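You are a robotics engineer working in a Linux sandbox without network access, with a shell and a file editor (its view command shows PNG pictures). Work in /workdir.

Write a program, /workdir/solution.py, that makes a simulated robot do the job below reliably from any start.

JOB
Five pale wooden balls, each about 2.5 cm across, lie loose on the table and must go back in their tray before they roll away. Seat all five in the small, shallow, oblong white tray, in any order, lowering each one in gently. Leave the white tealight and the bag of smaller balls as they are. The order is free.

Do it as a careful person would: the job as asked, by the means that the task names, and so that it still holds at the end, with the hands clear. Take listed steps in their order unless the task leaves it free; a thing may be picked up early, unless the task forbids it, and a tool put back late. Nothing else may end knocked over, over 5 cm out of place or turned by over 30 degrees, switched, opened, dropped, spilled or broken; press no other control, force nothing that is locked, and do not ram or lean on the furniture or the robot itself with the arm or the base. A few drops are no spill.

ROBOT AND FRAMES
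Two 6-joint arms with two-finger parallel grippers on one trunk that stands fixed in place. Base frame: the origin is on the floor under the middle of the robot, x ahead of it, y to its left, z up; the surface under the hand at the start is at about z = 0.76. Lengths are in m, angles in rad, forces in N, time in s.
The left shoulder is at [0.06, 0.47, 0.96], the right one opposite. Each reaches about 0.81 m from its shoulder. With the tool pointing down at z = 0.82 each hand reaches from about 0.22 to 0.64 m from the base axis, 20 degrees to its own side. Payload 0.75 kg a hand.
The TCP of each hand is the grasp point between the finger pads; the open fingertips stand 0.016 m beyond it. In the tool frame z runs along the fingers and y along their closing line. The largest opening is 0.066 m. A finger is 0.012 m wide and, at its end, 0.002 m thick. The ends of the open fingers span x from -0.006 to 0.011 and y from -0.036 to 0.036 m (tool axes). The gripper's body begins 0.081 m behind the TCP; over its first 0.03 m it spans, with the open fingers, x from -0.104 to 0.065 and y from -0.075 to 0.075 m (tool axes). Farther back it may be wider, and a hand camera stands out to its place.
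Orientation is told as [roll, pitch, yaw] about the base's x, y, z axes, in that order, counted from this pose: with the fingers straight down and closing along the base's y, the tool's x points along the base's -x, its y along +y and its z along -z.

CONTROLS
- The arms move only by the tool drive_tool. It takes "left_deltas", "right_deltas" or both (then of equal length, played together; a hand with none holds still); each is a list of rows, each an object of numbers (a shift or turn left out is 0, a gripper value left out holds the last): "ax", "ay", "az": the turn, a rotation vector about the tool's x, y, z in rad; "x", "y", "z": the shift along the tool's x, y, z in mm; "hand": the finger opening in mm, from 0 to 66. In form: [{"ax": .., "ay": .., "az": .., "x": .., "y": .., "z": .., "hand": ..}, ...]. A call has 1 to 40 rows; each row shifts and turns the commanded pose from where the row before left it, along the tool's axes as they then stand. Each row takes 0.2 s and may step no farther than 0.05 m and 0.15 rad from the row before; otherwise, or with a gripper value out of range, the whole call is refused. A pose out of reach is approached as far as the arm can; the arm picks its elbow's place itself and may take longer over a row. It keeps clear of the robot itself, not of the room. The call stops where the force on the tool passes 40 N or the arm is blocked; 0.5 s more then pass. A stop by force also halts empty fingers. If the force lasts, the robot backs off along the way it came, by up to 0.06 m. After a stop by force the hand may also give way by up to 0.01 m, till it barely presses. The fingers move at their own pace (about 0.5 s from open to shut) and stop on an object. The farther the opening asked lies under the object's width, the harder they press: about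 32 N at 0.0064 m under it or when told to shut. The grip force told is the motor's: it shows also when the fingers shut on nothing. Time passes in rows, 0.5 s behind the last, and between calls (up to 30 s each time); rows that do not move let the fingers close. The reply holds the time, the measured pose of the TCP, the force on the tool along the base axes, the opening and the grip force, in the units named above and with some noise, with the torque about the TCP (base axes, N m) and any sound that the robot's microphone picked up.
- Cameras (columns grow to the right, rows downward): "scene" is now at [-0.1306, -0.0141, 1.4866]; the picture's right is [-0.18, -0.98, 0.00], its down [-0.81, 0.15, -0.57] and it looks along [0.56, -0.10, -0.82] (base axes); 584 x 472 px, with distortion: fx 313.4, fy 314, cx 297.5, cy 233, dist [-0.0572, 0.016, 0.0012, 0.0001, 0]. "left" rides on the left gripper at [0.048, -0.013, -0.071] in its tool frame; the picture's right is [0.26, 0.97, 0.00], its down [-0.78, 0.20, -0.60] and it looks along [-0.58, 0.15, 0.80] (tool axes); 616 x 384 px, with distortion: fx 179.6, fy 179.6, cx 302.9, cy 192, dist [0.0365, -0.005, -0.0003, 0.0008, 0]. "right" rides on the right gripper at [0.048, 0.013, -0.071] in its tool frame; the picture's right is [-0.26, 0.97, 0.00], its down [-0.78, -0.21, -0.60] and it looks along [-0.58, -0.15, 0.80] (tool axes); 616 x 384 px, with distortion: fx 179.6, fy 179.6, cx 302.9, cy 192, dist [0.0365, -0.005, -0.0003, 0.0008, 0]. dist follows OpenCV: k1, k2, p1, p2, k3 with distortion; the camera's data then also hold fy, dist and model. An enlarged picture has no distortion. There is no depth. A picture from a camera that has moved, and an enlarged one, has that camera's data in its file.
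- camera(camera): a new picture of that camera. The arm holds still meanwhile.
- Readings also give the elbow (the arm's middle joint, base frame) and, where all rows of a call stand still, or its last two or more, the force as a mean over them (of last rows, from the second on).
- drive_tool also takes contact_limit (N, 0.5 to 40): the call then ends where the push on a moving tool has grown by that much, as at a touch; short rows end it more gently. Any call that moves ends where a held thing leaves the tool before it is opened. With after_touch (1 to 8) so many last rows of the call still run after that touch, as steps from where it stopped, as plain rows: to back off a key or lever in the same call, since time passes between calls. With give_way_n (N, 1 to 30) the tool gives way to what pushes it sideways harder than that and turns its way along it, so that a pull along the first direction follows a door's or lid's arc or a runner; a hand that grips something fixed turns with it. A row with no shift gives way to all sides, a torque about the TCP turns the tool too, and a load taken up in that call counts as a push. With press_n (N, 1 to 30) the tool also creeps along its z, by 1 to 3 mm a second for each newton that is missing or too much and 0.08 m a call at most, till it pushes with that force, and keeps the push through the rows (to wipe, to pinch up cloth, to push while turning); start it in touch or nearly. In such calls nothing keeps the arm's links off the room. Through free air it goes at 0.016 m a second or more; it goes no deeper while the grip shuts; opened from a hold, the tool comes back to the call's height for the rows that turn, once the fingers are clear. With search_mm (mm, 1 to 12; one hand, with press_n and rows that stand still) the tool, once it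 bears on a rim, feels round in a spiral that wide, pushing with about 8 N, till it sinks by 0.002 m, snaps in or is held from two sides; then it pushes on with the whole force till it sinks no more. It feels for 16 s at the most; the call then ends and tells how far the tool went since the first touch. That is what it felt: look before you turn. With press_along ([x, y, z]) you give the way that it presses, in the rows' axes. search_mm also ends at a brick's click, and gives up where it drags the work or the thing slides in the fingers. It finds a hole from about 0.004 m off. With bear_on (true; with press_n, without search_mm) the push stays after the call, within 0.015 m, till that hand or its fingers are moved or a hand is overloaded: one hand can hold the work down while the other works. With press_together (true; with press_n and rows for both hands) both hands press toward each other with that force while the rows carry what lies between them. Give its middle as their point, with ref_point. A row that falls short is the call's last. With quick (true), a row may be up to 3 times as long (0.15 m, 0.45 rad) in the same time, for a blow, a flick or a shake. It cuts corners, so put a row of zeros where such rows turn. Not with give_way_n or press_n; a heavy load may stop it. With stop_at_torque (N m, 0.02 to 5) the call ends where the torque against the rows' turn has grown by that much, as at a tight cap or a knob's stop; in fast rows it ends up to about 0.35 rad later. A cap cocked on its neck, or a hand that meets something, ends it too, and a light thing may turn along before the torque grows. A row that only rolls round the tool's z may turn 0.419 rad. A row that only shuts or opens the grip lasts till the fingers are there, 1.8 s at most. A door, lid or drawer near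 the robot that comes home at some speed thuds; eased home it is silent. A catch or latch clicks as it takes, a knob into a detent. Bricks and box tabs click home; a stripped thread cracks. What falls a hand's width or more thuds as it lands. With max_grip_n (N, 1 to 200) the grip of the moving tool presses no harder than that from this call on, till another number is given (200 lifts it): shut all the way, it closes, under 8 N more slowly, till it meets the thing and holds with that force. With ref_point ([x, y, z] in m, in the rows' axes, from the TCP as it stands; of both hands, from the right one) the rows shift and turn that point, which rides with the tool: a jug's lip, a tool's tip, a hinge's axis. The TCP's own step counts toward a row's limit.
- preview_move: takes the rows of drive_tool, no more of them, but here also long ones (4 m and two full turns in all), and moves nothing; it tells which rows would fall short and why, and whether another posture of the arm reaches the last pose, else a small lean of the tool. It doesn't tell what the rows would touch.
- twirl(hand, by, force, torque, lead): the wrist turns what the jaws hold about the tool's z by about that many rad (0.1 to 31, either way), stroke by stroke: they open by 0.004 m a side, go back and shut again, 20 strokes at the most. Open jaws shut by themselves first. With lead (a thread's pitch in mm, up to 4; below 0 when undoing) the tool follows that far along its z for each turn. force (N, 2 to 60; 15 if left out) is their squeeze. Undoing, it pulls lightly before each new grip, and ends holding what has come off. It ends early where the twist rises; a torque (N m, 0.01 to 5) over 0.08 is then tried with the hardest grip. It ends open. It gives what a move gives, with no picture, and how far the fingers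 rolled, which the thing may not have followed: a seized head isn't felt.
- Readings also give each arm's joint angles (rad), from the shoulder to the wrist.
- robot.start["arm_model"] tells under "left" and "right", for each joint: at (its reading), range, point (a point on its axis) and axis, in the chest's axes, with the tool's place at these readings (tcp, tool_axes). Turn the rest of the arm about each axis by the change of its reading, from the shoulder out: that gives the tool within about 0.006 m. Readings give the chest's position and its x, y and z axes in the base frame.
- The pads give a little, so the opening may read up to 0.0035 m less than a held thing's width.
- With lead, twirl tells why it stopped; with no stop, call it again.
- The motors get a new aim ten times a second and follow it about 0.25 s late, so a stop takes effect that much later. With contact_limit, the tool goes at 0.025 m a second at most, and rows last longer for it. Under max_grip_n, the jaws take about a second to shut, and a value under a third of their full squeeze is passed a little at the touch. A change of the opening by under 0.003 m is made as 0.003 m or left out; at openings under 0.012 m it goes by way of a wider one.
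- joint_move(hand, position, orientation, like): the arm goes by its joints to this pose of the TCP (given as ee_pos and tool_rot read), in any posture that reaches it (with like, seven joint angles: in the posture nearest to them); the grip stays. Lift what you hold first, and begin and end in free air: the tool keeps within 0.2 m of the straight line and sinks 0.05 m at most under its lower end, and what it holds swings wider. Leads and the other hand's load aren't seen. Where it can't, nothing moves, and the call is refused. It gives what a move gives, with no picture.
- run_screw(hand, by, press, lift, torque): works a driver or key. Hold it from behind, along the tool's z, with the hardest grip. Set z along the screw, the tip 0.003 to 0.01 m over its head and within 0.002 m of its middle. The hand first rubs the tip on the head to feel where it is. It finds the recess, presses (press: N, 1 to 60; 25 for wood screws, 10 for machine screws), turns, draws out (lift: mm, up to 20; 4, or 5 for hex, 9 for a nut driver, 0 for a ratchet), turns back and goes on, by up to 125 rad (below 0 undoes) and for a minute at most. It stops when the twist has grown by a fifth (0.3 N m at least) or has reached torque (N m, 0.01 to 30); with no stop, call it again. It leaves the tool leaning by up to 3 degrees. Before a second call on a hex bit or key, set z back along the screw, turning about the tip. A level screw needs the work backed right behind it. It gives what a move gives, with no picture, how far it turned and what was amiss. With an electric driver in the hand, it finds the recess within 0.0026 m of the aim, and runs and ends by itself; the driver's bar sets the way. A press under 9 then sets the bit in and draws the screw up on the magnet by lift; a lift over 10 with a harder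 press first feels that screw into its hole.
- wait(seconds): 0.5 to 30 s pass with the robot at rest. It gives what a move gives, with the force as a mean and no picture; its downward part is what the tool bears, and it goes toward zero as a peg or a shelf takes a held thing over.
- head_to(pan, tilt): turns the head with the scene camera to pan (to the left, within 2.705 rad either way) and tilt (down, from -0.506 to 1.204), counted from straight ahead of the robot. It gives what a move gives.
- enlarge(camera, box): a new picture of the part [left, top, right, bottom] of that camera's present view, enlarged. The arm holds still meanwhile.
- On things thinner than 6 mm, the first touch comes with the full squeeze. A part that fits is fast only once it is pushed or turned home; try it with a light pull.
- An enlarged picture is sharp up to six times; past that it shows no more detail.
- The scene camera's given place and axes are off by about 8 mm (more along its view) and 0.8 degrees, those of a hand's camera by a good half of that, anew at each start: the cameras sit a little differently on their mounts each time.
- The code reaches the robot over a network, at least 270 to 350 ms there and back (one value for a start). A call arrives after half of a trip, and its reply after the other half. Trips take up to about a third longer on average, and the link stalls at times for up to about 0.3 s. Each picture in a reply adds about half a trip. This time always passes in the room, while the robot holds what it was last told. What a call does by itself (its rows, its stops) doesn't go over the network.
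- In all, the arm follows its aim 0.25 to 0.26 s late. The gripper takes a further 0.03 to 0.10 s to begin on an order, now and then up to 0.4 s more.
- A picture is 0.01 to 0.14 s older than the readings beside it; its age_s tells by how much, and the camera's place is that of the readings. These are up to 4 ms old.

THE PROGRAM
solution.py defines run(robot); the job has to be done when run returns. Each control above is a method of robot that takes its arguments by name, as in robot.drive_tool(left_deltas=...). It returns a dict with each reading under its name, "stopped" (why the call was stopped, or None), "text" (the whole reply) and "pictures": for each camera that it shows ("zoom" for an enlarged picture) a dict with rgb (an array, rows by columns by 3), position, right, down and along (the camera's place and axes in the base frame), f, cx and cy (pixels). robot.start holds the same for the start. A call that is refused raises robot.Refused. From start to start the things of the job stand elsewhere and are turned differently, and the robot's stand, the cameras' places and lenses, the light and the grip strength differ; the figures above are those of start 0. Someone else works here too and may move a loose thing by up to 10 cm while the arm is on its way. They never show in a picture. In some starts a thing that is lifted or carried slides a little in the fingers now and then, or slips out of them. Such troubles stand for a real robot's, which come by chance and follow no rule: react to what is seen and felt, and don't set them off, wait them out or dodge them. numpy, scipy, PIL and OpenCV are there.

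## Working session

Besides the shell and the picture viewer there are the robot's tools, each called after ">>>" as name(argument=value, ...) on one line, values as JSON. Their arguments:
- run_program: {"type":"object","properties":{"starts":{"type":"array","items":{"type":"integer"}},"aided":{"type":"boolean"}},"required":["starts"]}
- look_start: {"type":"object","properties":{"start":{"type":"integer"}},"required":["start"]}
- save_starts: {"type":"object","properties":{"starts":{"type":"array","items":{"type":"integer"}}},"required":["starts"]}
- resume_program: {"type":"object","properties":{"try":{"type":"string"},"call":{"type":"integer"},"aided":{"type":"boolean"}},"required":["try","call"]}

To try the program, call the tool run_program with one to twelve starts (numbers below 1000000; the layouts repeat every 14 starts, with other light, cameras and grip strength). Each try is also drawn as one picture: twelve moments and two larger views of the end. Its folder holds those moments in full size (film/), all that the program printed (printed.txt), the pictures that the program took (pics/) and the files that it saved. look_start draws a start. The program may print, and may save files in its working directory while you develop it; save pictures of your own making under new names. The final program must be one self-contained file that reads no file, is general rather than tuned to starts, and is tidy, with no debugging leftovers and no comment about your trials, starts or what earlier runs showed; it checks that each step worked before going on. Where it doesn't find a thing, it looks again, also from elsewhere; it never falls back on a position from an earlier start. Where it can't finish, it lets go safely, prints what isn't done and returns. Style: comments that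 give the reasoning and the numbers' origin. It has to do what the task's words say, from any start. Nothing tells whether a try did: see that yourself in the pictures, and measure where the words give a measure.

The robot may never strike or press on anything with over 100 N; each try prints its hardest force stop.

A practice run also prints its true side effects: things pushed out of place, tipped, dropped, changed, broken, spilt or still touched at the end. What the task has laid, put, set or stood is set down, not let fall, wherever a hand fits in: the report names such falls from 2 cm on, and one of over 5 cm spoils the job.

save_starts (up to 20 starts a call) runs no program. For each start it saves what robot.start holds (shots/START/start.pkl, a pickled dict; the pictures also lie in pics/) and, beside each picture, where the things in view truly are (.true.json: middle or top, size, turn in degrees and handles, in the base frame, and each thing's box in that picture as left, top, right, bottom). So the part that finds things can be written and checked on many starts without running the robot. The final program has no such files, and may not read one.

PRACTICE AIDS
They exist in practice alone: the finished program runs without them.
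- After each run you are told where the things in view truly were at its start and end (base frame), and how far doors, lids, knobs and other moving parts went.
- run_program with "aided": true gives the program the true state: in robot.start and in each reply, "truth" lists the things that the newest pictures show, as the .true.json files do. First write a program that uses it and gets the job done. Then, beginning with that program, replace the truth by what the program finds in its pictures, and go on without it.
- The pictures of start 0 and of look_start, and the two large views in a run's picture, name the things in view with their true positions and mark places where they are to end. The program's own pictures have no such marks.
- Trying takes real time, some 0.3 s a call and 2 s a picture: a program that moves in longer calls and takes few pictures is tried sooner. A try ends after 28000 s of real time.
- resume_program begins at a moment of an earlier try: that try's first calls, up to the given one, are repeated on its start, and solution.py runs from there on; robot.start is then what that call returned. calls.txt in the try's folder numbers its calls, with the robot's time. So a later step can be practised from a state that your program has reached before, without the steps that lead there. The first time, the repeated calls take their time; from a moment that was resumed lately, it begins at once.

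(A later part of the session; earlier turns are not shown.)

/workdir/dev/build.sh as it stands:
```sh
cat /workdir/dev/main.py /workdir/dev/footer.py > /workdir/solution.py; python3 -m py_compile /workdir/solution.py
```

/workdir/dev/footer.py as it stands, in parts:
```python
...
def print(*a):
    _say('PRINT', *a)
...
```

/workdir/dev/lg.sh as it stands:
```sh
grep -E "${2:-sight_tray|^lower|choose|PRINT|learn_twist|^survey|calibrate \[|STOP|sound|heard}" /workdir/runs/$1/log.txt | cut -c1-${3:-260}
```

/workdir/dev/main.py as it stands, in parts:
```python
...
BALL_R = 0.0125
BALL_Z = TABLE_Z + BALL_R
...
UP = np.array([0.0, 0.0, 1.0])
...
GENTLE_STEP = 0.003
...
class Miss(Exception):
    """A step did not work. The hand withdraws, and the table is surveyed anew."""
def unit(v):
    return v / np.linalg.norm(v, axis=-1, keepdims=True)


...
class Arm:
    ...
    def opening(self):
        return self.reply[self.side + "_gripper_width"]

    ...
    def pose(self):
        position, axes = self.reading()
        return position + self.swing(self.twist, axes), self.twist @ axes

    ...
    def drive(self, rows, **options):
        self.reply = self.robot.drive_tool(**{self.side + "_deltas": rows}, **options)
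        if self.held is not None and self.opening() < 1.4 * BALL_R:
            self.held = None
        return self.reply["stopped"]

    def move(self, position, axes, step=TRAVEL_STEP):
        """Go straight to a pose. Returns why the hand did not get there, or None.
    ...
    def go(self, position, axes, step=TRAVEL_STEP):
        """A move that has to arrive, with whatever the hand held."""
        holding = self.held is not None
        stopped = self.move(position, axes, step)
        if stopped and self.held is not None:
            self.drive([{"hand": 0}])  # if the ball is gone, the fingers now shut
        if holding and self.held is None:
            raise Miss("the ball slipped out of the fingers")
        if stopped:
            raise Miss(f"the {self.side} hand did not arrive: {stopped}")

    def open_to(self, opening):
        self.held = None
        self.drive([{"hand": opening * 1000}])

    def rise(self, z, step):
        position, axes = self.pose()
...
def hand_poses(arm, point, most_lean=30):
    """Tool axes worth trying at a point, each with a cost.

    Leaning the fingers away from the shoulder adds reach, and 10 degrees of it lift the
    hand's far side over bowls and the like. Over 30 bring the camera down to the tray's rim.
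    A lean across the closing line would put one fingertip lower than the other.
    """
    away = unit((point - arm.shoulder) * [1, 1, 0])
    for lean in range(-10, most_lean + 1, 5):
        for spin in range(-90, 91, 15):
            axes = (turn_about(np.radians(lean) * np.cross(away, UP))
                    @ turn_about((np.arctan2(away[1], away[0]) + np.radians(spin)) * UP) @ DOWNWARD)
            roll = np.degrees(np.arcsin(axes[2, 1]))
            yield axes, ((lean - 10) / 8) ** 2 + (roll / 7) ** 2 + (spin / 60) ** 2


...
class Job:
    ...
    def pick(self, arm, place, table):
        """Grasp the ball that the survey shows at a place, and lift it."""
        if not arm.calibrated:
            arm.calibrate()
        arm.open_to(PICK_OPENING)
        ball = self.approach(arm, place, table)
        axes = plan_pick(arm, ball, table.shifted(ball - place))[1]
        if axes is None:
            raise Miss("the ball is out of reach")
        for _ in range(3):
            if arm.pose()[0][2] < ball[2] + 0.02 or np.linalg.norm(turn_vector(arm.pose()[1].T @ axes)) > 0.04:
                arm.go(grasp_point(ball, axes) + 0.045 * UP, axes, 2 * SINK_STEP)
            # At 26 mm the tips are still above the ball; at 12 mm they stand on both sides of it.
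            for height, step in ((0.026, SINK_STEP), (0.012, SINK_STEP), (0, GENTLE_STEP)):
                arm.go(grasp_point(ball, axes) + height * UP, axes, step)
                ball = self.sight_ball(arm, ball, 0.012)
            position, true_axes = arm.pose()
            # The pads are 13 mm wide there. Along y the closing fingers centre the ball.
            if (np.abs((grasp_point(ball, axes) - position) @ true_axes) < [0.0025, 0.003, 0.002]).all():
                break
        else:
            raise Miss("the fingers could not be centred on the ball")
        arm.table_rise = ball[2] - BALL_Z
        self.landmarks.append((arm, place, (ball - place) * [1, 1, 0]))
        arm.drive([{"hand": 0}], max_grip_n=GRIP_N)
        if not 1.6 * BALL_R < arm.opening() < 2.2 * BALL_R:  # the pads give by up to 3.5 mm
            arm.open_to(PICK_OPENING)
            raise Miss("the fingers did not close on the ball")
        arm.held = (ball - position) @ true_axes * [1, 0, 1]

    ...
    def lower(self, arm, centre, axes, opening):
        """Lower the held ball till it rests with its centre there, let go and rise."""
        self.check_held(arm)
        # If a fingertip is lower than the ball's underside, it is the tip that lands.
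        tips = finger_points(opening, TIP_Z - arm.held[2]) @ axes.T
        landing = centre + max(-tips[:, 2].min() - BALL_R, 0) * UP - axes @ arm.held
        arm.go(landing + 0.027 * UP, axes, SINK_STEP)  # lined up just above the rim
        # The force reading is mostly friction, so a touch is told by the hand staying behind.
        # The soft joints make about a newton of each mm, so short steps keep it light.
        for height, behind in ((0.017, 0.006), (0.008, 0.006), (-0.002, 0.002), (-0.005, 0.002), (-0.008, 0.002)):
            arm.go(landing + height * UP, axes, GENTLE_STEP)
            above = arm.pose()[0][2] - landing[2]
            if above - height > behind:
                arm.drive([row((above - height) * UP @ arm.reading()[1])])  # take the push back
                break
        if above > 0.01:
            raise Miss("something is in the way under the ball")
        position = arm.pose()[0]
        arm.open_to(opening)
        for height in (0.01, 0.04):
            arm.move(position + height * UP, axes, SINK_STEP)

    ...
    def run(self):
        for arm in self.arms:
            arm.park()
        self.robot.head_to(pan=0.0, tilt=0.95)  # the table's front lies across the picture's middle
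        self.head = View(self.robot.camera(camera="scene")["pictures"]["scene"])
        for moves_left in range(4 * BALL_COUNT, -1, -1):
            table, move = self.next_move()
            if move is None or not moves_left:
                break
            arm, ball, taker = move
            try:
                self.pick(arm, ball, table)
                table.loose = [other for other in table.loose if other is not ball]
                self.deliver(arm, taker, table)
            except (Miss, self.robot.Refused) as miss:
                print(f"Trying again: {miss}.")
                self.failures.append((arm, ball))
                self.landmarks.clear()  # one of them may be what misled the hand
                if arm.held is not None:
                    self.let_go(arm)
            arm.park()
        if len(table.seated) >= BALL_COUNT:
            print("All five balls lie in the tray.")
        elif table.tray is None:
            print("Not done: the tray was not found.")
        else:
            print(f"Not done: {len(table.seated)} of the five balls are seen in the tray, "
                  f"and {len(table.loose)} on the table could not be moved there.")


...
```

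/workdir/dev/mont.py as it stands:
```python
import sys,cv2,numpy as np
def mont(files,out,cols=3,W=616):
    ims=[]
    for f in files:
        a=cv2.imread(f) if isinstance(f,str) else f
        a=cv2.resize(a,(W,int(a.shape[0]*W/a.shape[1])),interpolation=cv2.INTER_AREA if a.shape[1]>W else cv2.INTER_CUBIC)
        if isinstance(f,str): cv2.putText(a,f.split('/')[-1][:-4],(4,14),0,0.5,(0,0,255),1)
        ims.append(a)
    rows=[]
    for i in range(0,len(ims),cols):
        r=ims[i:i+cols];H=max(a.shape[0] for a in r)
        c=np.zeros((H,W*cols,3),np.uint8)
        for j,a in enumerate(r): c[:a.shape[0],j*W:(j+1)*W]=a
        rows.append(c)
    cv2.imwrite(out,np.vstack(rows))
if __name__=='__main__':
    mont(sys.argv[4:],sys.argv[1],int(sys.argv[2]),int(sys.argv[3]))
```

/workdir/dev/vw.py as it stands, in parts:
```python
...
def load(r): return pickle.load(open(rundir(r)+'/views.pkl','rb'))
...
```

```bash
cd /workdir/dev && for r in 68 70 71 72; do echo == $r; sh lg.sh 014_start$r 'FAULT|PRINT T|PRINT [AN]|^survey|choose|^lower|STOP|let_go' 330 | sed 's/FAULT move \([0-9]*\) \([a-zA-Z]*\).*/FAULT move \1 \2/; s/ tea \[.*//; s/ seated .*//; s/tray (.*) //' | cut -c1-150 | awk '!(/^survey/ && prev ~ /^survey/) {print} {prev=$0}'; done
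```

```text
== 68
survey [v7] loose [[366.2, 198.6], [287.6, -4.3], [274.2, 88.5], [392.0, -293.9], [343.4, -192.1]]
choose [v7] ('left', [366.2, 198.6, 772.5], None)
FAULT move 0 wall
FAULT put at [498.2, 62.7, 771.6]
lower [v16] at [498.2, 62.7, 771.6] lean 10 roll -9
survey [v21] loose [[287.6, -4.3], [274.2, 88.5], [392.1, -293.8], [343.4, -192.1], [491.4, 66.5]]
choose [v21] ('left', [287.6, -4.3, 772.5], None)
FAULT move 1 letgo
survey [v32] loose [[274.2, 88.5], [392.0, -293.8], [343.4, -192.1], [491.5, 66.5]]
PRINT Trying again: the ball could not be set down.
    82 170.0 let_go left 24 [0.3483, 0.359, 0.7788] F2 0.0234 18.5 STOP stopped in row 18 (left hand): the force on the tool changed by as much as was
survey [v47] loose [[340.1, 363.9], [274.2, 88.5], [392.0, -293.8], [343.4, -192.1], [491.5, 66.5]]
choose [v47] ('left', [340.1, 363.9, 772.5], None)
FAULT move 2 far
FAULT put at [560.4, 357.4, 771.8]
lower [v54] at [560.4, 357.4, 771.8] lean 10 roll -0
survey [v59] loose [[551.2, 363.4], [274.2, 88.5], [392.0, -293.8], [343.4, -192.1], [491.5, 66.5]]
choose [v59] ('left', [551.2, 363.4, 772.5], None)
FAULT move 3 None
lower [v68] at [419.4, 115.4, 775.6] lean 10 roll 3
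survey [v73] loose [[274.2, 88.6], [392.1, -293.9], [343.4, -192.1], [491.4, 66.5]]
choose [v73] ('left', [274.2, 88.6, 772.5], None)
FAULT move 4 edge
FAULT put at [260.4, 446.8, 770.6]
    182 355.4 lower left 2 [0.261, 0.4481, 0.776] F7 0.0231 17.2 STOP stopped in row 2 (left hand): the force on the tool passed its limit at 49 N (th
PRINT Trying again: the left hand did not arrive: stopped in row 2 (left hand): the force on the tool passed its limit at 49 N (the readings are from 
    184 357.9 let_go left 11 [0.2609, 0.4481, 0.7761] F5 0.0231 17.7 STOP stopped in row 3 (left hand): the force on the tool changed by as much as wa
survey [v85] loose [[251.5, 452.2], [392.1, -293.9], [343.4, -192.1], [491.4, 66.5]]
choose [v85] ('left', [251.5, 452.2, 772.5], None)
FAULT move 5 None
lower [v94] at [460.0, 19.5, 775.5] lean 10 roll 3
survey [v99] loose [[392.0, -293.9], [343.4, -192.1], [491.4, 66.5]]
choose [v99] ('right', [392.0, -293.9, 772.5], None)
FAULT move 6 None
lower [v110] at [431.0, 44.7, 774.7] lean 20 roll 5
survey [v115] loose [[343.4, -192.1], [491.5, 66.4]]
choose [v115] ('right', [343.4, -192.1, 772.5], None)
FAULT move 7 None
lower [v124] at [432.7, 85.3, 774.6] lean 30 roll 0
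survey [v129] loose [[491.3, 66.4]]
FAULT hid the last ball
choose [v129] None
survey [v142] loose [[491.3, 66.4]]
FAULT hid the last ball
choose [v142] None
survey [v155] loose [[492.1, 66.3]]
choose [v155] ('left', [492.1, 66.3, 772.5], None)
FAULT move 8 None
lower [v164] at [410.7, 87.8, 773.8] lean 5 roll -5
survey [v169] loose []
choose [v169] None
PRINT All five balls lie in the tray.
== 70
survey [v7] loose [[336.4, 215.9], [399.8, -13.3], [253.6, -81.1], [401.2, -335.2], [404.5, -402.4]]
choose [v7] ('right', [399.8, -13.3, 772.5], None)
FAULT move 0 wall
FAULT put at [506.5, -90.6, 771.7]
lower [v16] at [506.5, -90.6, 771.7] lean 10 roll 5
survey [v21] loose [[336.4, 215.9], [253.6, -81.1], [401.3, -335.2], [404.6, -402.6], [496.9, -78.8]]
choose [v21] ('right', [253.6, -81.1, 772.5], None)
FAULT move 1 letgo
survey [v32] loose [[336.4, 215.8], [497.1, -78.8]]
PRINT Trying again: the ball could not be set down.
    82 171.9 let_go right 25 [0.3493, -0.5069, 0.777] F2 0.0234 16.1 STOP stopped in row 20 (right hand): the force on the tool changed by as much as 
survey [v47] loose [[336.4, 215.9], [401.2, -335.2], [345.8, -484.7], [404.6, -402.6], [497.0, -78.8]]
choose [v47] ('right', [401.2, -335.2, 772.5], None)
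FAULT move 2 far
FAULT put at [555.1, -370.5, 771.7]
PRINT Trying again: something is in the way under the ball.
    112 226.1 let_go right 20 [0.5601, -0.3718, 0.8033] F5 0.0232 16.2 STOP stopped in row 2 (right hand): the force on the tool changed by as much as
survey [v59] loose [[336.5, 215.9], [576.2, -366.4], [345.9, -484.8], [404.6, -402.6], [497.0, -78.8]]
choose [v59] ('right', [576.2, -366.4, 772.5], None)
FAULT move 3 None
lower [v68] at [451.4, -95.6, 801.6] lean 5 roll -4
survey [v73] loose [[336.4, 215.9], [345.9, -484.7], [404.6, -402.6], [496.9, -78.8]]
choose [v73] ('right', [345.9, -484.7, 772.5], None)
FAULT move 4 edge
PRINT Trying again: the ball has been moved.
survey [v81] loose [[336.4, 215.9], [345.8, -484.7], [404.5, -402.6], [496.9, -78.8]]
choose [v81] ('right', [404.5, -402.6, 772.5], None)
FAULT move 5 None
lower [v90] at [477.6, -196.9, 775.4] lean 5 roll -4
survey [v95] loose [[336.4, 215.9], [345.9, -484.7], [497.0, -78.7]]
choose [v95] ('right', [497.0, -78.7, 772.5], None)
FAULT move 6 None
lower [v104] at [450.0, -183.7, 775.5] lean 5 roll 2
survey [v109] loose [[336.4, 215.9], [345.8, -484.7]]
choose [v109] ('left', [336.4, 215.9, 772.5], 'right')
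FAULT move 7 None
lower [v121] at [367.2, -22.0, 771.3] lean 10 roll 0
survey [v126] loose [[362.1, -15.6], [345.8, -484.7]]
choose [v126] ('right', [362.1, -15.6, 772.5], None)
FAULT move 8 None
lower [v138] at [469.9, -114.3, 776.0] lean 10 roll 5
survey [v143] loose [[345.8, -484.7]]
FAULT hid the last ball
choose [v143] None
survey [v156] loose [[345.8, -484.6]]
FAULT hid the last ball
choose [v156] None
survey [v169] loose [[347.8, -481.6]]
choose [v169] ('right', [347.8, -481.6, 772.5], None)
FAULT move 9 None
lower [v178] at [446.6, -140.1, 774.0] lean 10 roll 3
survey [v183] loose []
choose [v183] None
PRINT All five balls lie in the tray.
== 71
survey [v7] loose [[393.3, -101.4], [365.7, -17.7], [393.0, 72.3], [386.4, -452.4], [280.2, -388.5]]
choose [v7] ('right', [393.3, -101.4, 772.5], None)
FAULT move 0 wall
FAULT put at [526.4, -245.1, 771.2]
lower [v16] at [526.4, -245.1, 771.2] lean 5 roll -2
survey [v21] loose [[365.7, -17.7], [393.0, 72.3], [386.3, -452.4], [280.2, -388.5], [510.7, -235.4]]
choose [v21] ('right', [365.7, -17.7, 772.5], None)
FAULT move 1 letgo
survey [v31] tray None loose [[393.0, 72.3], [386.4, -452.6], [280.1, -388.7], [514.3, -236.6]]
PRINT Trying again: the ball could not be set down.
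    81 166.3 let_go right 24 [0.3438, -0.5017, 0.7766] F5 0.0232 20.9 STOP stopped in row 18 (right hand): the force on the tool changed by as much as
survey [v46] loose [[393.0, 72.3], [331.5, -489.4], [386.4, -452.4], [280.2, -388.5], [510.7, -235.4]]
choose [v46] ('right', [386.4, -452.4, 772.5], None)
FAULT move 2 far
FAULT put at [562.6, -477.9, 771.0]
PRINT Trying again: something is in the way under the ball.
    111 217.8 let_go right 20 [0.5691, -0.4717, 0.8032] F6 0.0232 20.6 STOP stopped in row 6 (right hand): the force on the tool changed by as much as
survey [v58] loose [[393.0, 72.3], [331.5, -489.4], [578.6, -477.1], [280.1, -388.5], [510.7, -235.4]]
choose [v58] ('right', [578.6, -477.1, 772.5], None)
FAULT move 3 None
PRINT Trying again: the ball is no longer where it was.
survey [v64] loose [[393.0, 72.3], [331.5, -489.4], [578.6, -477.2], [280.1, -388.5], [510.7, -235.4]]
choose [v64] ('right', [331.5, -489.4, 772.5], None)
FAULT move 4 edge
FAULT put at [261.5, -462.7, 771.2]
    152 296.8 lower right 3 [0.2639, -0.4628, 0.7759] F5 0.023 20.6 STOP stopped in row 3 (right hand): the force on the tool passed its limit at 40 N
PRINT Trying again: the right hand did not arrive: stopped in row 3 (right hand): the force on the tool passed its limit at 40 N (the readings are fro
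    154 299.1 let_go right 11 [0.264, -0.4628, 0.7759] F4 0.023 20.9 STOP stopped in row 3 (right hand): the force on the tool changed by as much as w
survey [v76] loose [[393.0, 72.3], [578.6, -477.1], [251.6, -453.1], [280.1, -388.5], [510.7, -235.4]]
choose [v76] ('right', [280.1, -388.5, 772.5], None)
FAULT move 5 None
lower [v85] at [488.0, -246.2, 774.6] lean 5 roll 1
survey [v90] loose [[393.0, 72.3], [251.6, -453.2], [578.6, -477.2], [510.7, -235.4]]
choose [v90] ('right', [251.6, -453.2, 772.5], None)
FAULT move 6 None
lower [v99] at [386.4, -242.8, 774.9] lean 5 roll 2
survey [v104] loose [[393.0, 72.3], [578.6, -477.1], [510.7, -235.4]]
choose [v104] ('right', [393.0, 72.3, 772.5], None)
FAULT move 7 None
lower [v113] at [414.2, -236.5, 775.6] lean 10 roll -3
survey [v118] loose [[578.6, -477.1], [510.6, -235.4]]
choose [v118] ('right', [510.6, -235.4, 772.5], None)
FAULT move 8 None
lower [v127] at [465.6, -242.0, 774.2] lean 5 roll -0
survey [v132] loose [[578.6, -477.1]]
FAULT hid the last ball
choose [v132] None
survey [v145] loose [[578.5, -477.1]]
FAULT hid the last ball
choose [v145] None
survey [v158] loose []
choose [v158] None
PRINT Not done: 4 of the five balls are seen in the tray, and 0 on the table could not be moved there.
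== 72
survey [v7] loose [[463.0, 121.0], [294.4, -17.5], [249.6, 118.3], [461.8, -271.4], [363.6, -178.1]]
choose [v7] ('right', [294.4, -17.5, 772.5], None)
FAULT move 0 wall
FAULT put at [475.4, -33.2, 771.7]
lower [v16] at [475.4, -33.2, 771.7] lean 10 roll 7
survey [v21] loose [[463.1, 121.1], [249.6, 118.2], [461.8, -271.4], [363.6, -178.1], [462.6, -25.1]]
choose [v21] ('right', [461.8, -271.4, 772.5], None)
FAULT move 1 letgo
survey [v32] loose [[463.0, 121.0], [249.6, 118.3], [363.6, -178.1], [462.6, -25.1]]
PRINT Trying again: the ball could not be set down.
    81 160.9 let_go right 24 [0.3472, -0.5007, 0.7773] F3 0.0234 16.1 STOP stopped in row 16 (right hand): the force on the tool changed by as much as
survey [v47] loose [[463.0, 121.1], [363.6, -178.2], [335.7, -487.1], [249.5, 118.3], [462.6, -25.1]]
choose [v47] ('right', [363.6, -178.2, 772.5], None)
FAULT move 2 far
FAULT put at [561.6, -202.2, 771.8]
lower [v54] at [561.6, -202.2, 771.8] lean 10 roll 0
survey [v59] loose [[463.1, 121.1], [549.8, -190.3], [335.7, -487.1], [249.6, 118.3], [462.7, -25.0]]
choose [v59] ('right', [549.8, -190.3, 772.5], None)
FAULT move 3 None
lower [v68] at [418.0, -124.2, 775.5] lean 5 roll -2
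survey [v73] loose [[463.1, 121.1], [335.7, -487.1], [249.5, 118.3], [464.8, -25.1]]
choose [v73] ('right', [335.7, -487.1, 772.5], None)
FAULT move 4 edge
FAULT put at [260.6, -463.9, 771.1]
    181 332.2 lower right 2 [0.2617, -0.464, 0.776] F6 0.0231 15.4 STOP stopped in row 2 (right hand): the force on the tool passed its limit at 40 N 
PRINT Trying again: the right hand did not arrive: stopped in row 2 (right hand): the force on the tool passed its limit at 40 N (the readings are fro
    183 334.6 let_go right 11 [0.2617, -0.4639, 0.776] F4 0.0231 15.0 STOP stopped in row 3 (right hand): the force on the tool changed by as much as 
survey [v85] loose [[463.0, 121.1], [249.6, 118.3], [249.0, -452.3], [464.8, -25.2]]
choose [v85] ('left', [463.0, 121.1, 772.5], None)
FAULT move 5 None
lower [v96] at [429.6, -26.0, 775.5] lean 15 roll 7
survey [v101] loose [[249.6, 118.3], [249.1, -452.3], [465.4, -25.2]]
choose [v101] ('right', [249.6, 118.3, 772.5], None)
FAULT move 6 None
lower [v110] at [410.1, -28.6, 775.7] lean 5 roll 2
survey [v115] loose [[249.0, -452.3], [465.4, -25.1]]
choose [v115] ('right', [249.0, -452.3, 772.5], None)
FAULT move 7 None
lower [v124] at [426.8, -96.9, 774.8] lean 10 roll 0
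survey [v129] loose [[465.4, -25.1]]
FAULT hid the last ball
choose [v129] None
survey [v142] loose [[465.3, -25.2]]
FAULT hid the last ball
choose [v142] None
survey [v155] loose [[463.6, -27.4]]
choose [v155] ('right', [463.6, -27.4, 772.5], None)
FAULT move 8 None
lower [v164] at [434.1, -52.6, 775.1] lean 10 roll 7
survey [v169] loose []
choose [v169] None
PRINT All five balls lie in the tray.
```

View /workdir/runs/014_start72/film.png

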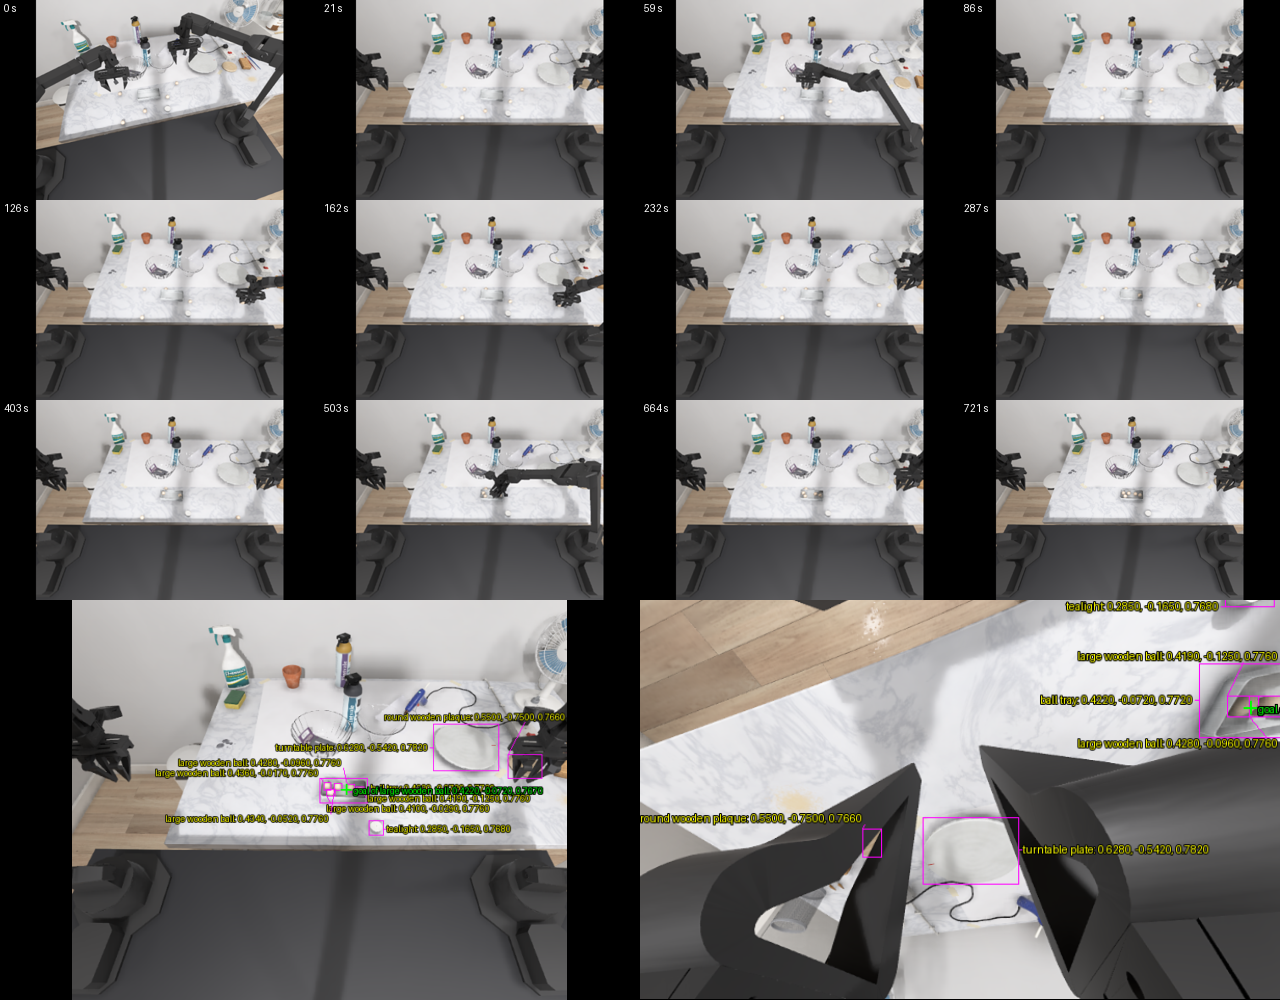

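```bash
cd /workdir/dev && python3 - <<'EOF'
from vw import *
V=load('014_start72'); last=None
for i,r in enumerate(V):
    for t in r['truth'].get('raw') or []:
        if t['name']=='flared bowl':
            k=(tuple(t['centre']),t['yaw'])
            if k!=last: print(i,r['stack'],t); last=k
seen=set()
for r in V:
    for t in r['truth'].get('raw') or []:
        if t['name'] not in seen: seen.add(t['name']); print(t['name'],t.get('centre'),t.get('size'))
EOF
grep -h ' lower ' ../runs/014_start71/log.txt | cut -c1-130 | tail -34
```

```text
0 ['run', '__init__', '__init__'] {'name': 'flared bowl', 'centre': [0.64, -0.21, 0.807], 'size': [0.18, 0.18, 0.094], 'yaw': -90.0, 'tilt': 0, 'foot_top_z': [0.76, 0.854]}
54 ['lower', 'check_held', 'view'] {'name': 'flared bowl', 'centre': [0.676, -0.215, 0.807], 'size': [0.18, 0.18, 0.094], 'yaw': -94.0, 'tilt': 0, 'foot_top_z': [0.76, 0.854]}
60 ['sight_ball', 'look', 'view'] {'name': 'flared bowl', 'centre': [0.685, -0.217, 0.807], 'size': [0.18, 0.18, 0.094], 'yaw': -95.0, 'tilt': 0, 'foot_top_z': [0.76, 0.854]}
63 ['sight_ball', 'look', 'view'] {'name': 'flared bowl', 'centre': [0.688, -0.217, 0.807], 'size': [0.18, 0.18, 0.094], 'yaw': -95.0, 'tilt': 0, 'foot_top_z': [0.76, 0.854]}
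64 ['sight_ball', 'look', 'view'] {'name': 'flared bowl', 'centre': [0.69, -0.217, 0.807], 'size': [0.18, 0.18, 0.094], 'yaw': -94.0, 'tilt': 0, 'foot_top_z': [0.76, 0.854]}
large wooden ball [0.471, 0.112, 0.772] [0.025, 0.025, 0.025]
ball tray [0.421, -0.072, 0.772] [0.15, 0.075, 0.024]
tealight [0.285, -0.165, 0.768] [0.038, 0.038, 0.017]
ribbed bowl [0.638, 0.002, 0.804] [0.216, 0.216, 0.088]
flared bowl [0.64, -0.21, 0.807] [0.18, 0.18, 0.094]
bag of wooden balls [0.646, 0.022, 0.776] None
black can trigger [0.721, -0.087, 0.96] None
black spray paint can [0.726, -0.118, 0.874] [0.066, 0.066, 0.228]
turntable plate [0.628, -0.542, 0.782] None
round wooden plaque [0.55, -0.75, 0.766] [0.12, 0.12, 0.012]
sheet of paper [0.839, -0.34, 0.762] None
wire stand [0.844, -0.379, 0.775] None
glue gun [0.863, -0.397, 0.79] [0.161, 0.031, 0.117]
sanding block [0.545, -0.885, 0.775] [0.11, 0.062, 0.03]
small wooden ball [0.64, -0.006, 0.769] [0.01, 0.01, 0.01]
glue gun plug [0.75, -0.81, 0.801] [0.034, 0.036, 0.042]
loaded glue stick [0.881, -0.416, 0.852] None
    149 291.5 lower right 5 [0.2625, -0.4622, 0.7934] F9 0.0232 20.9  | off [-1.1, 0.4, -0.9] 0.5
    150 293.1 lower right 4 [0.2653, -0.4619, 0.7859] F9 0.0232 20.5  | off [1.6, 0.6, 0.7] 0.4
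    151 295.0 lower right 5 [0.2644, -0.463, 0.7768] F16 0.0232 20.8  | off [0.8, -0.5, 1.5] 0.5
    152 296.8 lower right 3 [0.2639, -0.4628, 0.7759] F5 0.023 20.6 STOP stopped in row 3 (right hand): the force on the tool pass
    153 297.8 lower right 1 [0.2639, -0.4627, 0.7759] F5 0.023 21.1 
    184 350.0 lower right 2 [0.4908, -0.2449, 0.8071] F7 0.0234 21.1  | off [-0.1, 0.6, -1.1] 0.2
    185 351.6 lower right 4 [0.4904, -0.2449, 0.7986] F8 0.0234 21.1  | off [-0.5, 0.6, 0.4] 0.3
    186 353.3 lower right 4 [0.4901, -0.2462, 0.789] F7 0.0234 21.4  | off [-0.8, -0.7, -0.2] 0.2
    187 355.0 lower right 4 [0.4913, -0.2455, 0.7821] F14 0.0234 20.9  | off [0.4, -0.0, 2.9] 0.1
    188 356.0 lower right 1 [0.4915, -0.2455, 0.7821] F16 0.0234 21.4 
    190 359.1 lower right 3 [0.4921, -0.2441, 0.7901] F10 0.0325 0.2  | off [0.6, 1.4, -2.0] 0.4
    191 361.1 lower right 6 [0.4914, -0.2463, 0.8233] F10 0.0325 0.0  | off [-0.1, -0.8, 1.2] 0.3
    220 404.9 lower right 2 [0.3882, -0.2424, 0.8098] F8 0.0234 20.9  | off [0.1, 0.4, 0.8] 0.2
    221 406.7 lower right 5 [0.3889, -0.244, 0.7983] F7 0.0234 21.0  | off [0.8, -1.2, -0.8] 0.1
    222 408.4 lower right 4 [0.3879, -0.2426, 0.7905] F8 0.0234 20.9  | off [-0.2, 0.2, 0.4] 0.2
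    223 410.0 lower right 4 [0.388, -0.2423, 0.7824] F11 0.0234 20.9  | off [-0.2, 0.5, 2.3] 0.5
    224 411.0 lower right 1 [0.3881, -0.2422, 0.7823] F9 0.0234 21.0 
    226 414.5 lower right 3 [0.3879, -0.242, 0.7898] F12 0.0325 0.0  | off [-0.2, 0.3, -2.6] 0.6
    227 416.6 lower right 6 [0.3887, -0.2431, 0.8235] F10 0.0325 0.1  | off [0.7, -0.8, 1.2] 0.3
    256 466.3 lower right 3 [0.4134, -0.2381, 0.8085] F7 0.0234 20.8  | off [0.0, -1.0, -0.6] 0.2
    257 468.2 lower right 5 [0.4136, -0.2385, 0.7993] F7 0.0234 20.9  | off [0.2, -1.4, 0.2] 0.2
    258 470.0 lower right 5 [0.4133, -0.2361, 0.7905] F7 0.0234 20.8  | off [-0.1, 1.0, 0.4] 0.4
    259 471.9 lower right 5 [0.4131, -0.2372, 0.7816] F10 0.0234 21.0  | off [-0.3, -0.1, 1.5] 0.2
    260 473.3 lower right 3 [0.4148, -0.2358, 0.7811] F16 0.0234 21.5  | off [1.4, 1.3, 4.1] 0.6
    261 474.3 lower right 1 [0.4149, -0.2358, 0.7811] F9 0.0234 20.7 
    263 477.7 lower right 3 [0.4148, -0.2384, 0.7882] F9 0.0323 0.0  | off [-0.1, -2.6, -3.0] 0.9
    264 479.8 lower right 6 [0.4134, -0.2342, 0.8206] F10 0.0323 0.1  | off [-1.5, 1.6, -0.6] 0.6
    293 526.8 lower right 3 [0.4682, -0.24, 0.809] F8 0.0234 20.7  | off [0.2, 0.1, 1.0] 0.1
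    294 528.5 lower right 4 [0.4678, -0.2414, 0.7966] F8 0.0234 20.9  | off [-0.2, -1.3, -1.4] 0.1
    295 530.2 lower right 4 [0.4661, -0.2399, 0.7886] F7 0.0234 20.4  | off [-1.9, 0.2, -0.4] 0.2
    296 532.0 lower right 5 [0.4706, -0.2395, 0.782] F13 0.0234 21.3  | off [2.6, 0.5, 3.1] 0.8
    297 533.0 lower right 1 [0.4709, -0.2394, 0.782] F16 0.0234 20.7 
    299 536.4 lower right 3 [0.4697, -0.242, 0.792] F8 0.0323 0.0  | off [-1.3, -2.6, -0.1] 0.3
    300 538.3 lower right 5 [0.4709, -0.2392, 0.8217] F10 0.0323 0.0  | off [-0.1, 0.3, -0.4] 0.4
```

```bash
cd /workdir && python3 - <<'EOF'
p='dev/main.py'
s=open(p).read()

def sub(a,b,n=1):
    global s
    assert s.count(a)==n,(a,s.count(a))
    s=s.replace(a,b)

sub('''    hand's far side over bowls and the like. Over 30 bring the camera down to the tray's rim.
    A lean across the closing line would put one fingertip lower than the other.
    """
    away = unit((point - arm.shoulder) * [1, 1, 0])
''','''    hand's far side over the bowls at the table's back; right in front of them it takes 30.
    More than that would bring the camera down to the tray's rim. A lean across the closing
    line would put one fingertip lower than the other.
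    """
    away = unit((point - arm.shoulder) * [1, 1, 0])
    best_lean = np.interp(point[0], [0.5, 0.55], [10, 30])
''')
sub('''((lean - 10) / 8) ** 2''','''((lean - best_lean) / 8) ** 2''')
sub('''        arm.table_rise = ball[2] - BALL_Z
''','''        # The arm's errors explain up to 8 mm; a ball that seems higher lies on something.
        arm.table_rise = min(ball[2] - BALL_Z, 0.008)
''')
sub('''        # The soft joints make about a newton of each mm, so short steps keep it light.
        for height, behind in ((0.017, 0.006), (0.008, 0.006), (-0.002, 0.002), (-0.005, 0.002), (-0.008, 0.002)):
            arm.go(landing + height * UP, axes, GENTLE_STEP)
            above = arm.pose()[0][2] - landing[2]
            if above - height > behind:
''','''        # The soft joints make a newton or a few of each mm, so short steps keep it light.
        for height, behind in ((0.017, 0.006), (0.008, 0.006), (-0.002, 0.002), (-0.005, 0.002), (-0.008, 0.002)):
            stopped = arm.move(landing + height * UP, axes, GENTLE_STEP)
            arm.check_grip(stopped)
            above = arm.pose()[0][2] - landing[2]
            if stopped:
                break
            if above - height > behind:
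''')
sub('''        self.reply = self.robot.drive_tool(**{self.side + "_deltas": rows}, **options)
        if self.held is not None and self.opening() < 1.4 * BALL_R:
            self.held = None
        return self.reply["stopped"]
''','''        self.reply = self.robot.drive_tool(**{self.side + "_deltas": rows}, **options)
        return self.reply["stopped"]
''')
sub('''        """A move that has to arrive, with whatever the hand held."""
        holding = self.held is not None
        stopped = self.move(position, axes, step)
        if stopped and self.held is not None:
            self.drive([{"hand": 0}])  # if the ball is gone, the fingers now shut
        if holding and self.held is None:
            raise Miss("the ball slipped out of the fingers")
        if stopped:
            raise Miss(f"the {self.side} hand did not arrive: {stopped}")
''','''        """A move that has to arrive, with whatever the hand held."""
        stopped = self.move(position, axes, step)
        if self.held is not None:
            self.check_grip(stopped)
        if stopped:
            raise Miss(f"the {self.side} hand did not arrive: {stopped}")

    def check_grip(self, stopped):
        """Make sure after a move that the ball is still held."""
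        if stopped:
            self.drive([{"hand": 0}])  # a slip ends the move before the fingers have shut
        if self.opening() < 1.4 * BALL_R:
            self.held = None
            raise Miss("the ball slipped out of the fingers")
''')
sub('''            print(f"Not done: {len(table.seated)} of the five balls are seen in the tray, "
                  f"and {len(table.loose)} on the table could not be moved there.")
''','''            print(f"Not done: of the five balls, {len(table.seated)} are seen in the tray "
                  f"and {len(table.loose)} outside it.")
''')
open(p,'w').write(s)
EOF
python3 -m pyflakes dev/main.py 2>&1 | head; awk 'length>125 {print FILENAME": "FNR": "length}' dev/main.py; sed -n 795,1105p dev/main.py
```

```text
python3.13: No module named pyflakes
    # -- surveying

    def look_by_head(self, point, half_width):
        return View(self.robot.enlarge(camera="scene", box=self.head.box_round(point, half_width))["pictures"]["zoom"])

    def look_by_hand(self, point, half_width):
        """The same from the nearer hand, which sees behind things and into the tray."""
        arm = min(self.arms, key=lambda one: flat_distance(point, one.shoulder))
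        shift = self.offset(arm, point)
        axes = plan_pick(arm, point + shift, Table())[1]
        if axes is None:
            return self.look_by_head(point, half_width)
        # What lies 15 cm ahead of the TCP is in the middle of the view above the fingers.
        arm.move(point + shift - 0.15 * axes[:, 2], axes)
        view = arm.look(point + shift, half_width)
        view.position = view.position - shift
        arm.park()
        return view

    def survey(self, look, tiles):
        """Look over the table in overlapping pictures, given as (x, y, half width)."""
        table, trays, tealights, sightings = Table(), [], [], []
        for x, y, half_width in tiles:
            middle = np.array([x, y, BALL_Z])
            view = look(middle, half_width)
            trays.append(search_tray(view, np.array([x, y, RIM_Z]), 0.18, np.radians(range(0, 180, 3))))
            tealights.append(find_tealight(view, middle, 0.22))
            sightings += [(ball.arc, view.at_height(ball.centre, BALL_Z))
                          for ball in find_balls(view, middle, 0.27, slack=0.12) if ball.whole()]
        # A rim scores 0.3 to 0.6, veins and shadows up to 0.16.
        score, tray = max(trays, key=lambda found: found[0])
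        if score > 0.2:
            view = look(tray.centre, 0.13)
            # The head camera's errors make things seem up to 3 % nearer or farther.
            tray = fit_tray(view, tray, 0.015, (0.97, 0.985, 1, 1.015, 1.03))[0]
            table.tray = Tray(view.at_height(tray.centre, RIM_Z), tray.yaw)
            places = balls_by_tray(view, table.tray)
            table.seated = [place for place in places if table.tray.outside_by(place) < 0]
            sightings += [(0, place - TRAY_FLOOR * UP) for place in places]
        for _, place in sorted(sightings, key=lambda found: -found[0]):
            outside = table.tray is None or table.tray.outside_by(place) > 0
            if outside and all(flat_distance(place, other) > 1.5 * BALL_R for other in table.loose):
                table.loose.append(place)
        score, tealight = max(tealights, key=lambda found: found[0])
        if score > 0.5:
            table.tealight = tealight
        return table

    def offset(self, arm, place):
        """How far from the head camera's place this arm will find a thing, by the nearest landmark."""
        known = [(flat_distance(place, at) + (0 if by is arm else 0.15), shift) for by, at, shift in self.landmarks]
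        return min(reversed(known), key=lambda mark: mark[0])[1] if known else np.zeros(3)

    def seen_by(self, arm, table, place):
        """The survey as this arm will find it round a place."""
        return table.shifted(self.offset(arm, place) + arm.table_rise * UP)

    # -- picking

    def sight_ball(self, arm, expected, reach, surveyed=()):
        """The ball that is expected at a place, by the hand's camera.

        A survey can be off by more than the gap between two balls. So if its balls are
        given, it is first shifted as a whole till it fits what the hand sees.
        """
        seen = find_balls(arm.look(expected, 1.6 * (reach + BALL_R)), expected, reach, slack=0.2)

        def misfit(shift):
            # A ball that is left over weighs as much as 6 cm of shift, a half hidden one less.
            left_over = [min(flat_distance(surveyed + shift, ball.centre).min() / BALL_R, 1) for ball in seen]
            return np.linalg.norm(shift) + 0.06 * np.dot(left_over, [ball.arc for ball in seen])

        expected = expected + min((ball.centre - place for ball in seen for place in surveyed), key=misfit, default=0)
        for ball in seen:
            if flat_distance(ball.centre, expected) < BALL_R:
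                return ball.centre
        raise Miss("the ball is no longer where it was")

    def approach(self, arm, place, table):
        """Come down to 3.5 cm over a ball, and learn the twist on the way. Returns where the ball is."""
        expected = ball = place + self.offset(arm, place)
        table = table.shifted(ball - place)
        axes = plan_pick(arm, ball, table)[1]
        if axes is None:
            raise Miss("the ball is out of reach")
        # The first view is taken from 3 cm to the side, so that the views show the twist
        # about all three axes; after a failure it is the other side. Unmeasured, the twist
        # and the head camera's error can add up to 5 cm.
        aside = 0.03 * unit(np.cross(ball - arm.shoulder, UP)) * arm.outward * (-1) ** len(self.failures)
        sightings = []
        for away, reach in ((0.085 * UP + aside, 0.055), (0.07 * UP, 0.018), (0.035 * UP, 0.012)):
            arm.go(grasp_point(ball, axes) + away, axes, SINK_STEP if sightings else TRAVEL_STEP)
            ball = self.sight_ball(arm, ball, reach, () if sightings else table.loose + table.seated)
            position, true_axes = arm.pose()
            sightings.append((*arm.reading(), (ball - position) @ true_axes))
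        arm.learn_twist(sightings)
        position, true_axes = arm.pose()
        ball = position + true_axes @ sightings[-1][2]
        # The head camera is off by up to 3 cm, but by much the same at neighbouring places.
        if flat_distance(ball, expected) > (0.02 if self.landmarks else 0.04):
            raise Miss("the ball has been moved")
        return ball

    def pick(self, arm, place, table):
        """Grasp the ball that the survey shows at a place, and lift it."""
        if not arm.calibrated:
            arm.calibrate()
        arm.open_to(PICK_OPENING)
        ball = self.approach(arm, place, table)
        axes = plan_pick(arm, ball, table.shifted(ball - place))[1]
        if axes is None:
            raise Miss("the ball is out of reach")
        for _ in range(3):
            if arm.pose()[0][2] < ball[2] + 0.02 or np.linalg.norm(turn_vector(arm.pose()[1].T @ axes)) > 0.04:
                arm.go(grasp_point(ball, axes) + 0.045 * UP, axes, 2 * SINK_STEP)
            # At 26 mm the tips are still above the ball; at 12 mm they stand on both sides of it.
            for height, step in ((0.026, SINK_STEP), (0.012, SINK_STEP), (0, GENTLE_STEP)):
                arm.go(grasp_point(ball, axes) + height * UP, axes, step)
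                ball = self.sight_ball(arm, ball, 0.012)
            position, true_axes = arm.pose()
            # The pads are 13 mm wide there. Along y the closing fingers centre the ball.
            if (np.abs((grasp_point(ball, axes) - position) @ true_axes) < [0.0025, 0.003, 0.002]).all():
                break
        else:
            raise Miss("the fingers could not be centred on the ball")
        # The arm's errors explain up to 8 mm; a ball that seems higher lies on something.
        arm.table_rise = min(ball[2] - BALL_Z, 0.008)
        self.landmarks.append((arm, place, (ball - place) * [1, 1, 0]))
        arm.drive([{"hand": 0}], max_grip_n=GRIP_N)
        if not 1.6 * BALL_R < arm.opening() < 2.2 * BALL_R:  # the pads give by up to 3.5 mm
            arm.open_to(PICK_OPENING)
            raise Miss("the fingers did not close on the ball")
        arm.held = (ball - position) @ true_axes * [1, 0, 1]

    # -- setting down

    def carry(self, arm, over, axes):
        """Bring the held ball over a point, low and slowly, so that it has little way to fall."""
        z = BALL_Z + arm.table_rise + CARRY_GAP
        position, now = arm.pose()
        low = z - (position + now @ arm.held)[2]
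        if low > 0.006:
            arm.go(position + low * UP, now, SINK_STEP)
        arm.go(np.array([over[0], over[1], z]) - axes @ arm.held, axes, CARRY_STEP)

    def check_held(self, arm):
        """See where the ball sits in the fingers now: it may have slid."""
        ball = fit_ball(arm.view(arm.held, 0.03), arm.held)
        if ball is not None and ball.arc > 0.3 and np.linalg.norm(ball.centre - arm.held) < 0.012:
            arm.held = ball.centre * [1, 0, 1]

    def lower(self, arm, centre, axes, opening):
        """Lower the held ball till it rests with its centre there, let go and rise."""
        self.check_held(arm)
        # If a fingertip is lower than the ball's underside, it is the tip that lands.
        tips = finger_points(opening, TIP_Z - arm.held[2]) @ axes.T
        landing = centre + max(-tips[:, 2].min() - BALL_R, 0) * UP - axes @ arm.held
        arm.go(landing + 0.027 * UP, axes, SINK_STEP)  # lined up just above the rim
        # The force reading is mostly friction, so a touch is told by the hand staying behind.
        # The soft joints make a newton or a few of each mm, so short steps keep it light.
        for height, behind in ((0.017, 0.006), (0.008, 0.006), (-0.002, 0.002), (-0.005, 0.002), (-0.008, 0.002)):
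            stopped = arm.move(landing + height * UP, axes, GENTLE_STEP)
            arm.check_grip(stopped)
            above = arm.pose()[0][2] - landing[2]
            if stopped:
                break
            if above - height > behind:
                arm.drive([row((above - height) * UP @ arm.reading()[1])])  # take the push back
                break
        if above > 0.01:
            raise Miss("something is in the way under the ball")
        position = arm.pose()[0]
        arm.open_to(opening)
        for height in (0.01, 0.04):
            arm.move(position + height * UP, axes, SINK_STEP)

    def sight_tray(self, arm, expected, reach):
        """The tray by the hand's camera, the balls seen in it, and whether an end and a long side were clear."""
        position, axes = arm.pose()
        ball = position + axes @ arm.held
        view = arm.look(ball + axes @ [0.03, 0, 0.02], 0.11)
        tray, clear = fit_tray(view, expected, reach)
        # Lengthwise and across, only what was clearly seen corrects the expected place.
        doubtful = (tray.to_local(ball) - expected.to_local(ball)) * np.append(~clear, 0)
        tray = Tray(tray.to_base(doubtful), tray.yaw)
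        seated = [place for place in balls_by_tray(view, tray) if tray.outside_by(place) < 0]
        return tray, seated, clear

    def seat(self, arm, table, retry):
        """Set the held ball into the tray.

        A retry follows a fresh survey and aims at the tray's middle, so it can do with less
        of the rim in view.
        """
        around = table.tray and self.seen_by(arm, table, table.tray.centre)
        axes = around and plan_seat(arm, around, ends_first=not retry)[1]
        if axes is None:
            raise Miss("the tray is out of sight or reach")
        self.carry(arm, lookout(around.tray, axes), axes)
        tray, near, clear = self.sight_tray(arm, around.tray, 0.05)
        if not (clear.any() if retry else clear.all()):
            raise Miss("the tray is not clearly seen where it was")
        if flat_distance(tray.centre, around.tray.centre) < 0.015:
            self.landmarks.append((arm, table.tray.centre, (tray.centre - table.tray.centre) * [1, 1, 0]))
        # The fingers hide the tray's far part; there the survey tells where the balls are.
        surveyed = [tray.to_base(table.tray.to_local(ball)) for ball in table.seated]
        seated = near + [ball for ball in surveyed if all(flat_distance(ball, other) > BALL_R for other in near)]
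        _, axes, spot = plan_seat(arm, Table(tray, seated=seated), axes, ends_first=not retry)
        if axes is None:
            raise Miss("the tray is out of reach")
        self.carry(arm, spot, axes)
        again, _, clear = self.sight_tray(arm, tray, 0.007)
        if not clear.any():
            raise Miss("the tray is not clearly seen where it was")
        spot = again.to_base(tray.to_local(spot))
        spot[2] = BALL_Z + arm.table_rise + TRAY_FLOOR
        self.lower(arm, spot, axes, RELEASE_OPENING)

    def rest(self, arm, taker, table):
        """Set the held ball down on a free part of the table."""
        axes, spot = plan_rest(arm, taker, table)
        if axes is None:
            raise Miss("there is no free place for the ball")
        spot = spot + self.offset(arm, spot) + arm.table_rise * UP
        self.carry(arm, spot, axes)
        self.lower(arm, spot, axes, PICK_OPENING)

    def deliver(self, arm, taker, table):
        """Bring the held ball into the tray or to a taker, and failing that onto the table."""
        for attempt in range(4):
            try:
                if attempt:
                    # Carry it out of the head camera's way, but stay over the table, and look again.
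                    aside = np.array([0.34, np.clip(arm.pose()[0][1] + 0.25 * arm.outward, -0.5, 0.36), BALL_Z])
                    self.carry(arm, aside, min(hand_poses(arm, aside), key=lambda pose: pose[1])[0])
                    table = self.survey(self.look_by_head, FRONT_TILES)
                if taker is None and attempt < 2:
                    return self.seat(arm, table, retry=attempt > 0)
                return self.rest(arm, taker or arm, table)
            except Miss as miss:
                if arm.held is None:
                    raise
                print(f"Looking again: {miss}.")
        raise Miss("the ball could not be set down")

    def let_go(self, arm):
        """The last resort for a held ball: sink till something bears it, and open."""
        position, axes = arm.pose()
        arm.drive([row(-GENTLE_STEP * UP @ axes)] * int((position[2] - BALL_Z + 0.03) / GENTLE_STEP), contact_limit=12)
        arm.ways[:] = 0
        arm.open_to(RELEASE_OPENING)

    # -- the whole

    def choose(self, table):
        """The easiest next move as (arm, ball, the arm to pass it to or None), or None."""
        if table.tray is None:
            return None
        seat_cost = {arm: plan_seat(arm, self.seen_by(arm, table, table.tray.centre))[0] for arm in self.arms}
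        options = []
        for arm, other in (self.arms, self.arms[::-1]):
            for index, ball in enumerate(table.loose):
                failed = sum(by is arm and flat_distance(ball, at) < 0.02 for by, at in self.failures)
                if failed >= 3:
                    continue
                around = self.seen_by(arm, table, ball)
                cost = plan_pick(arm, around.loose[index], around)[0] + 15 * failed
                options.append((cost + seat_cost[arm], arm, ball, None))
                # Passing a ball on means grasping it twice, so it has to be clearly easier.
                if seat_cost[other] < seat_cost[arm]:
                    options.append((cost + seat_cost[other] + 12, arm, ball, other))
        best = min(options, key=lambda option: option[0], default=(np.inf,))
        return best[1:] if np.isfinite(best[0]) else None

    def next_move(self):
        """Survey ever more thoroughly till the job is seen to be done or there is a move to make."""
        for look, tiles in ((self.look_by_head, FRONT_TILES), (self.look_by_head, FINE_TILES),
                            (self.look_by_hand, FINE_TILES)):
            table = self.survey(look, tiles)
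            move = self.choose(table)
            if move or len(table.seated) >= BALL_COUNT:
                break
        return table, move

    def run(self):
        for arm in self.arms:
            arm.park()
        self.robot.head_to(pan=0.0, tilt=0.95)  # the table's front lies across the picture's middle
        self.head = View(self.robot.camera(camera="scene")["pictures"]["scene"])
        for moves_left in range(4 * BALL_COUNT, -1, -1):
            table, move = self.next_move()
            if move is None or not moves_left:
                break
            arm, ball, taker = move
            try:
                self.pick(arm, ball, table)
                table.loose = [other for other in table.loose if other is not ball]
                self.deliver(arm, taker, table)
            except (Miss, self.robot.Refused) as miss:
                print(f"Trying again: {miss}.")
                self.failures.append((arm, ball))
                self.landmarks.clear()  # one of them may be what misled the hand
                if arm.held is not None:
                    self.let_go(arm)
            arm.park()
        if len(table.seated) >= BALL_COUNT:
            print("All five balls lie in the tray.")
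        elif table.tray is None:
            print("Not done: the tray was not found.")
        else:
```

```bash
cd /workdir && sed -i 's/"""Grasp the ball that the survey shows at a place, and lift it."""/"""Grasp the ball that the survey shows at a place."""/' dev/main.py && cp dev/main.py dev/main_v4.py && cp dev/main.py solution.py && python3 -m py_compile solution.py && rm -rf runs/*/pics && grep -n -i 'truth\|pickle\|open(\|trial\b\|start ' solution.py
```

```text
374:        trial = posed(change)
375:        rim, outward = trial.to_base(points), TRAY_WALL * normals @ turn_about(trial.yaw * UP).T
```

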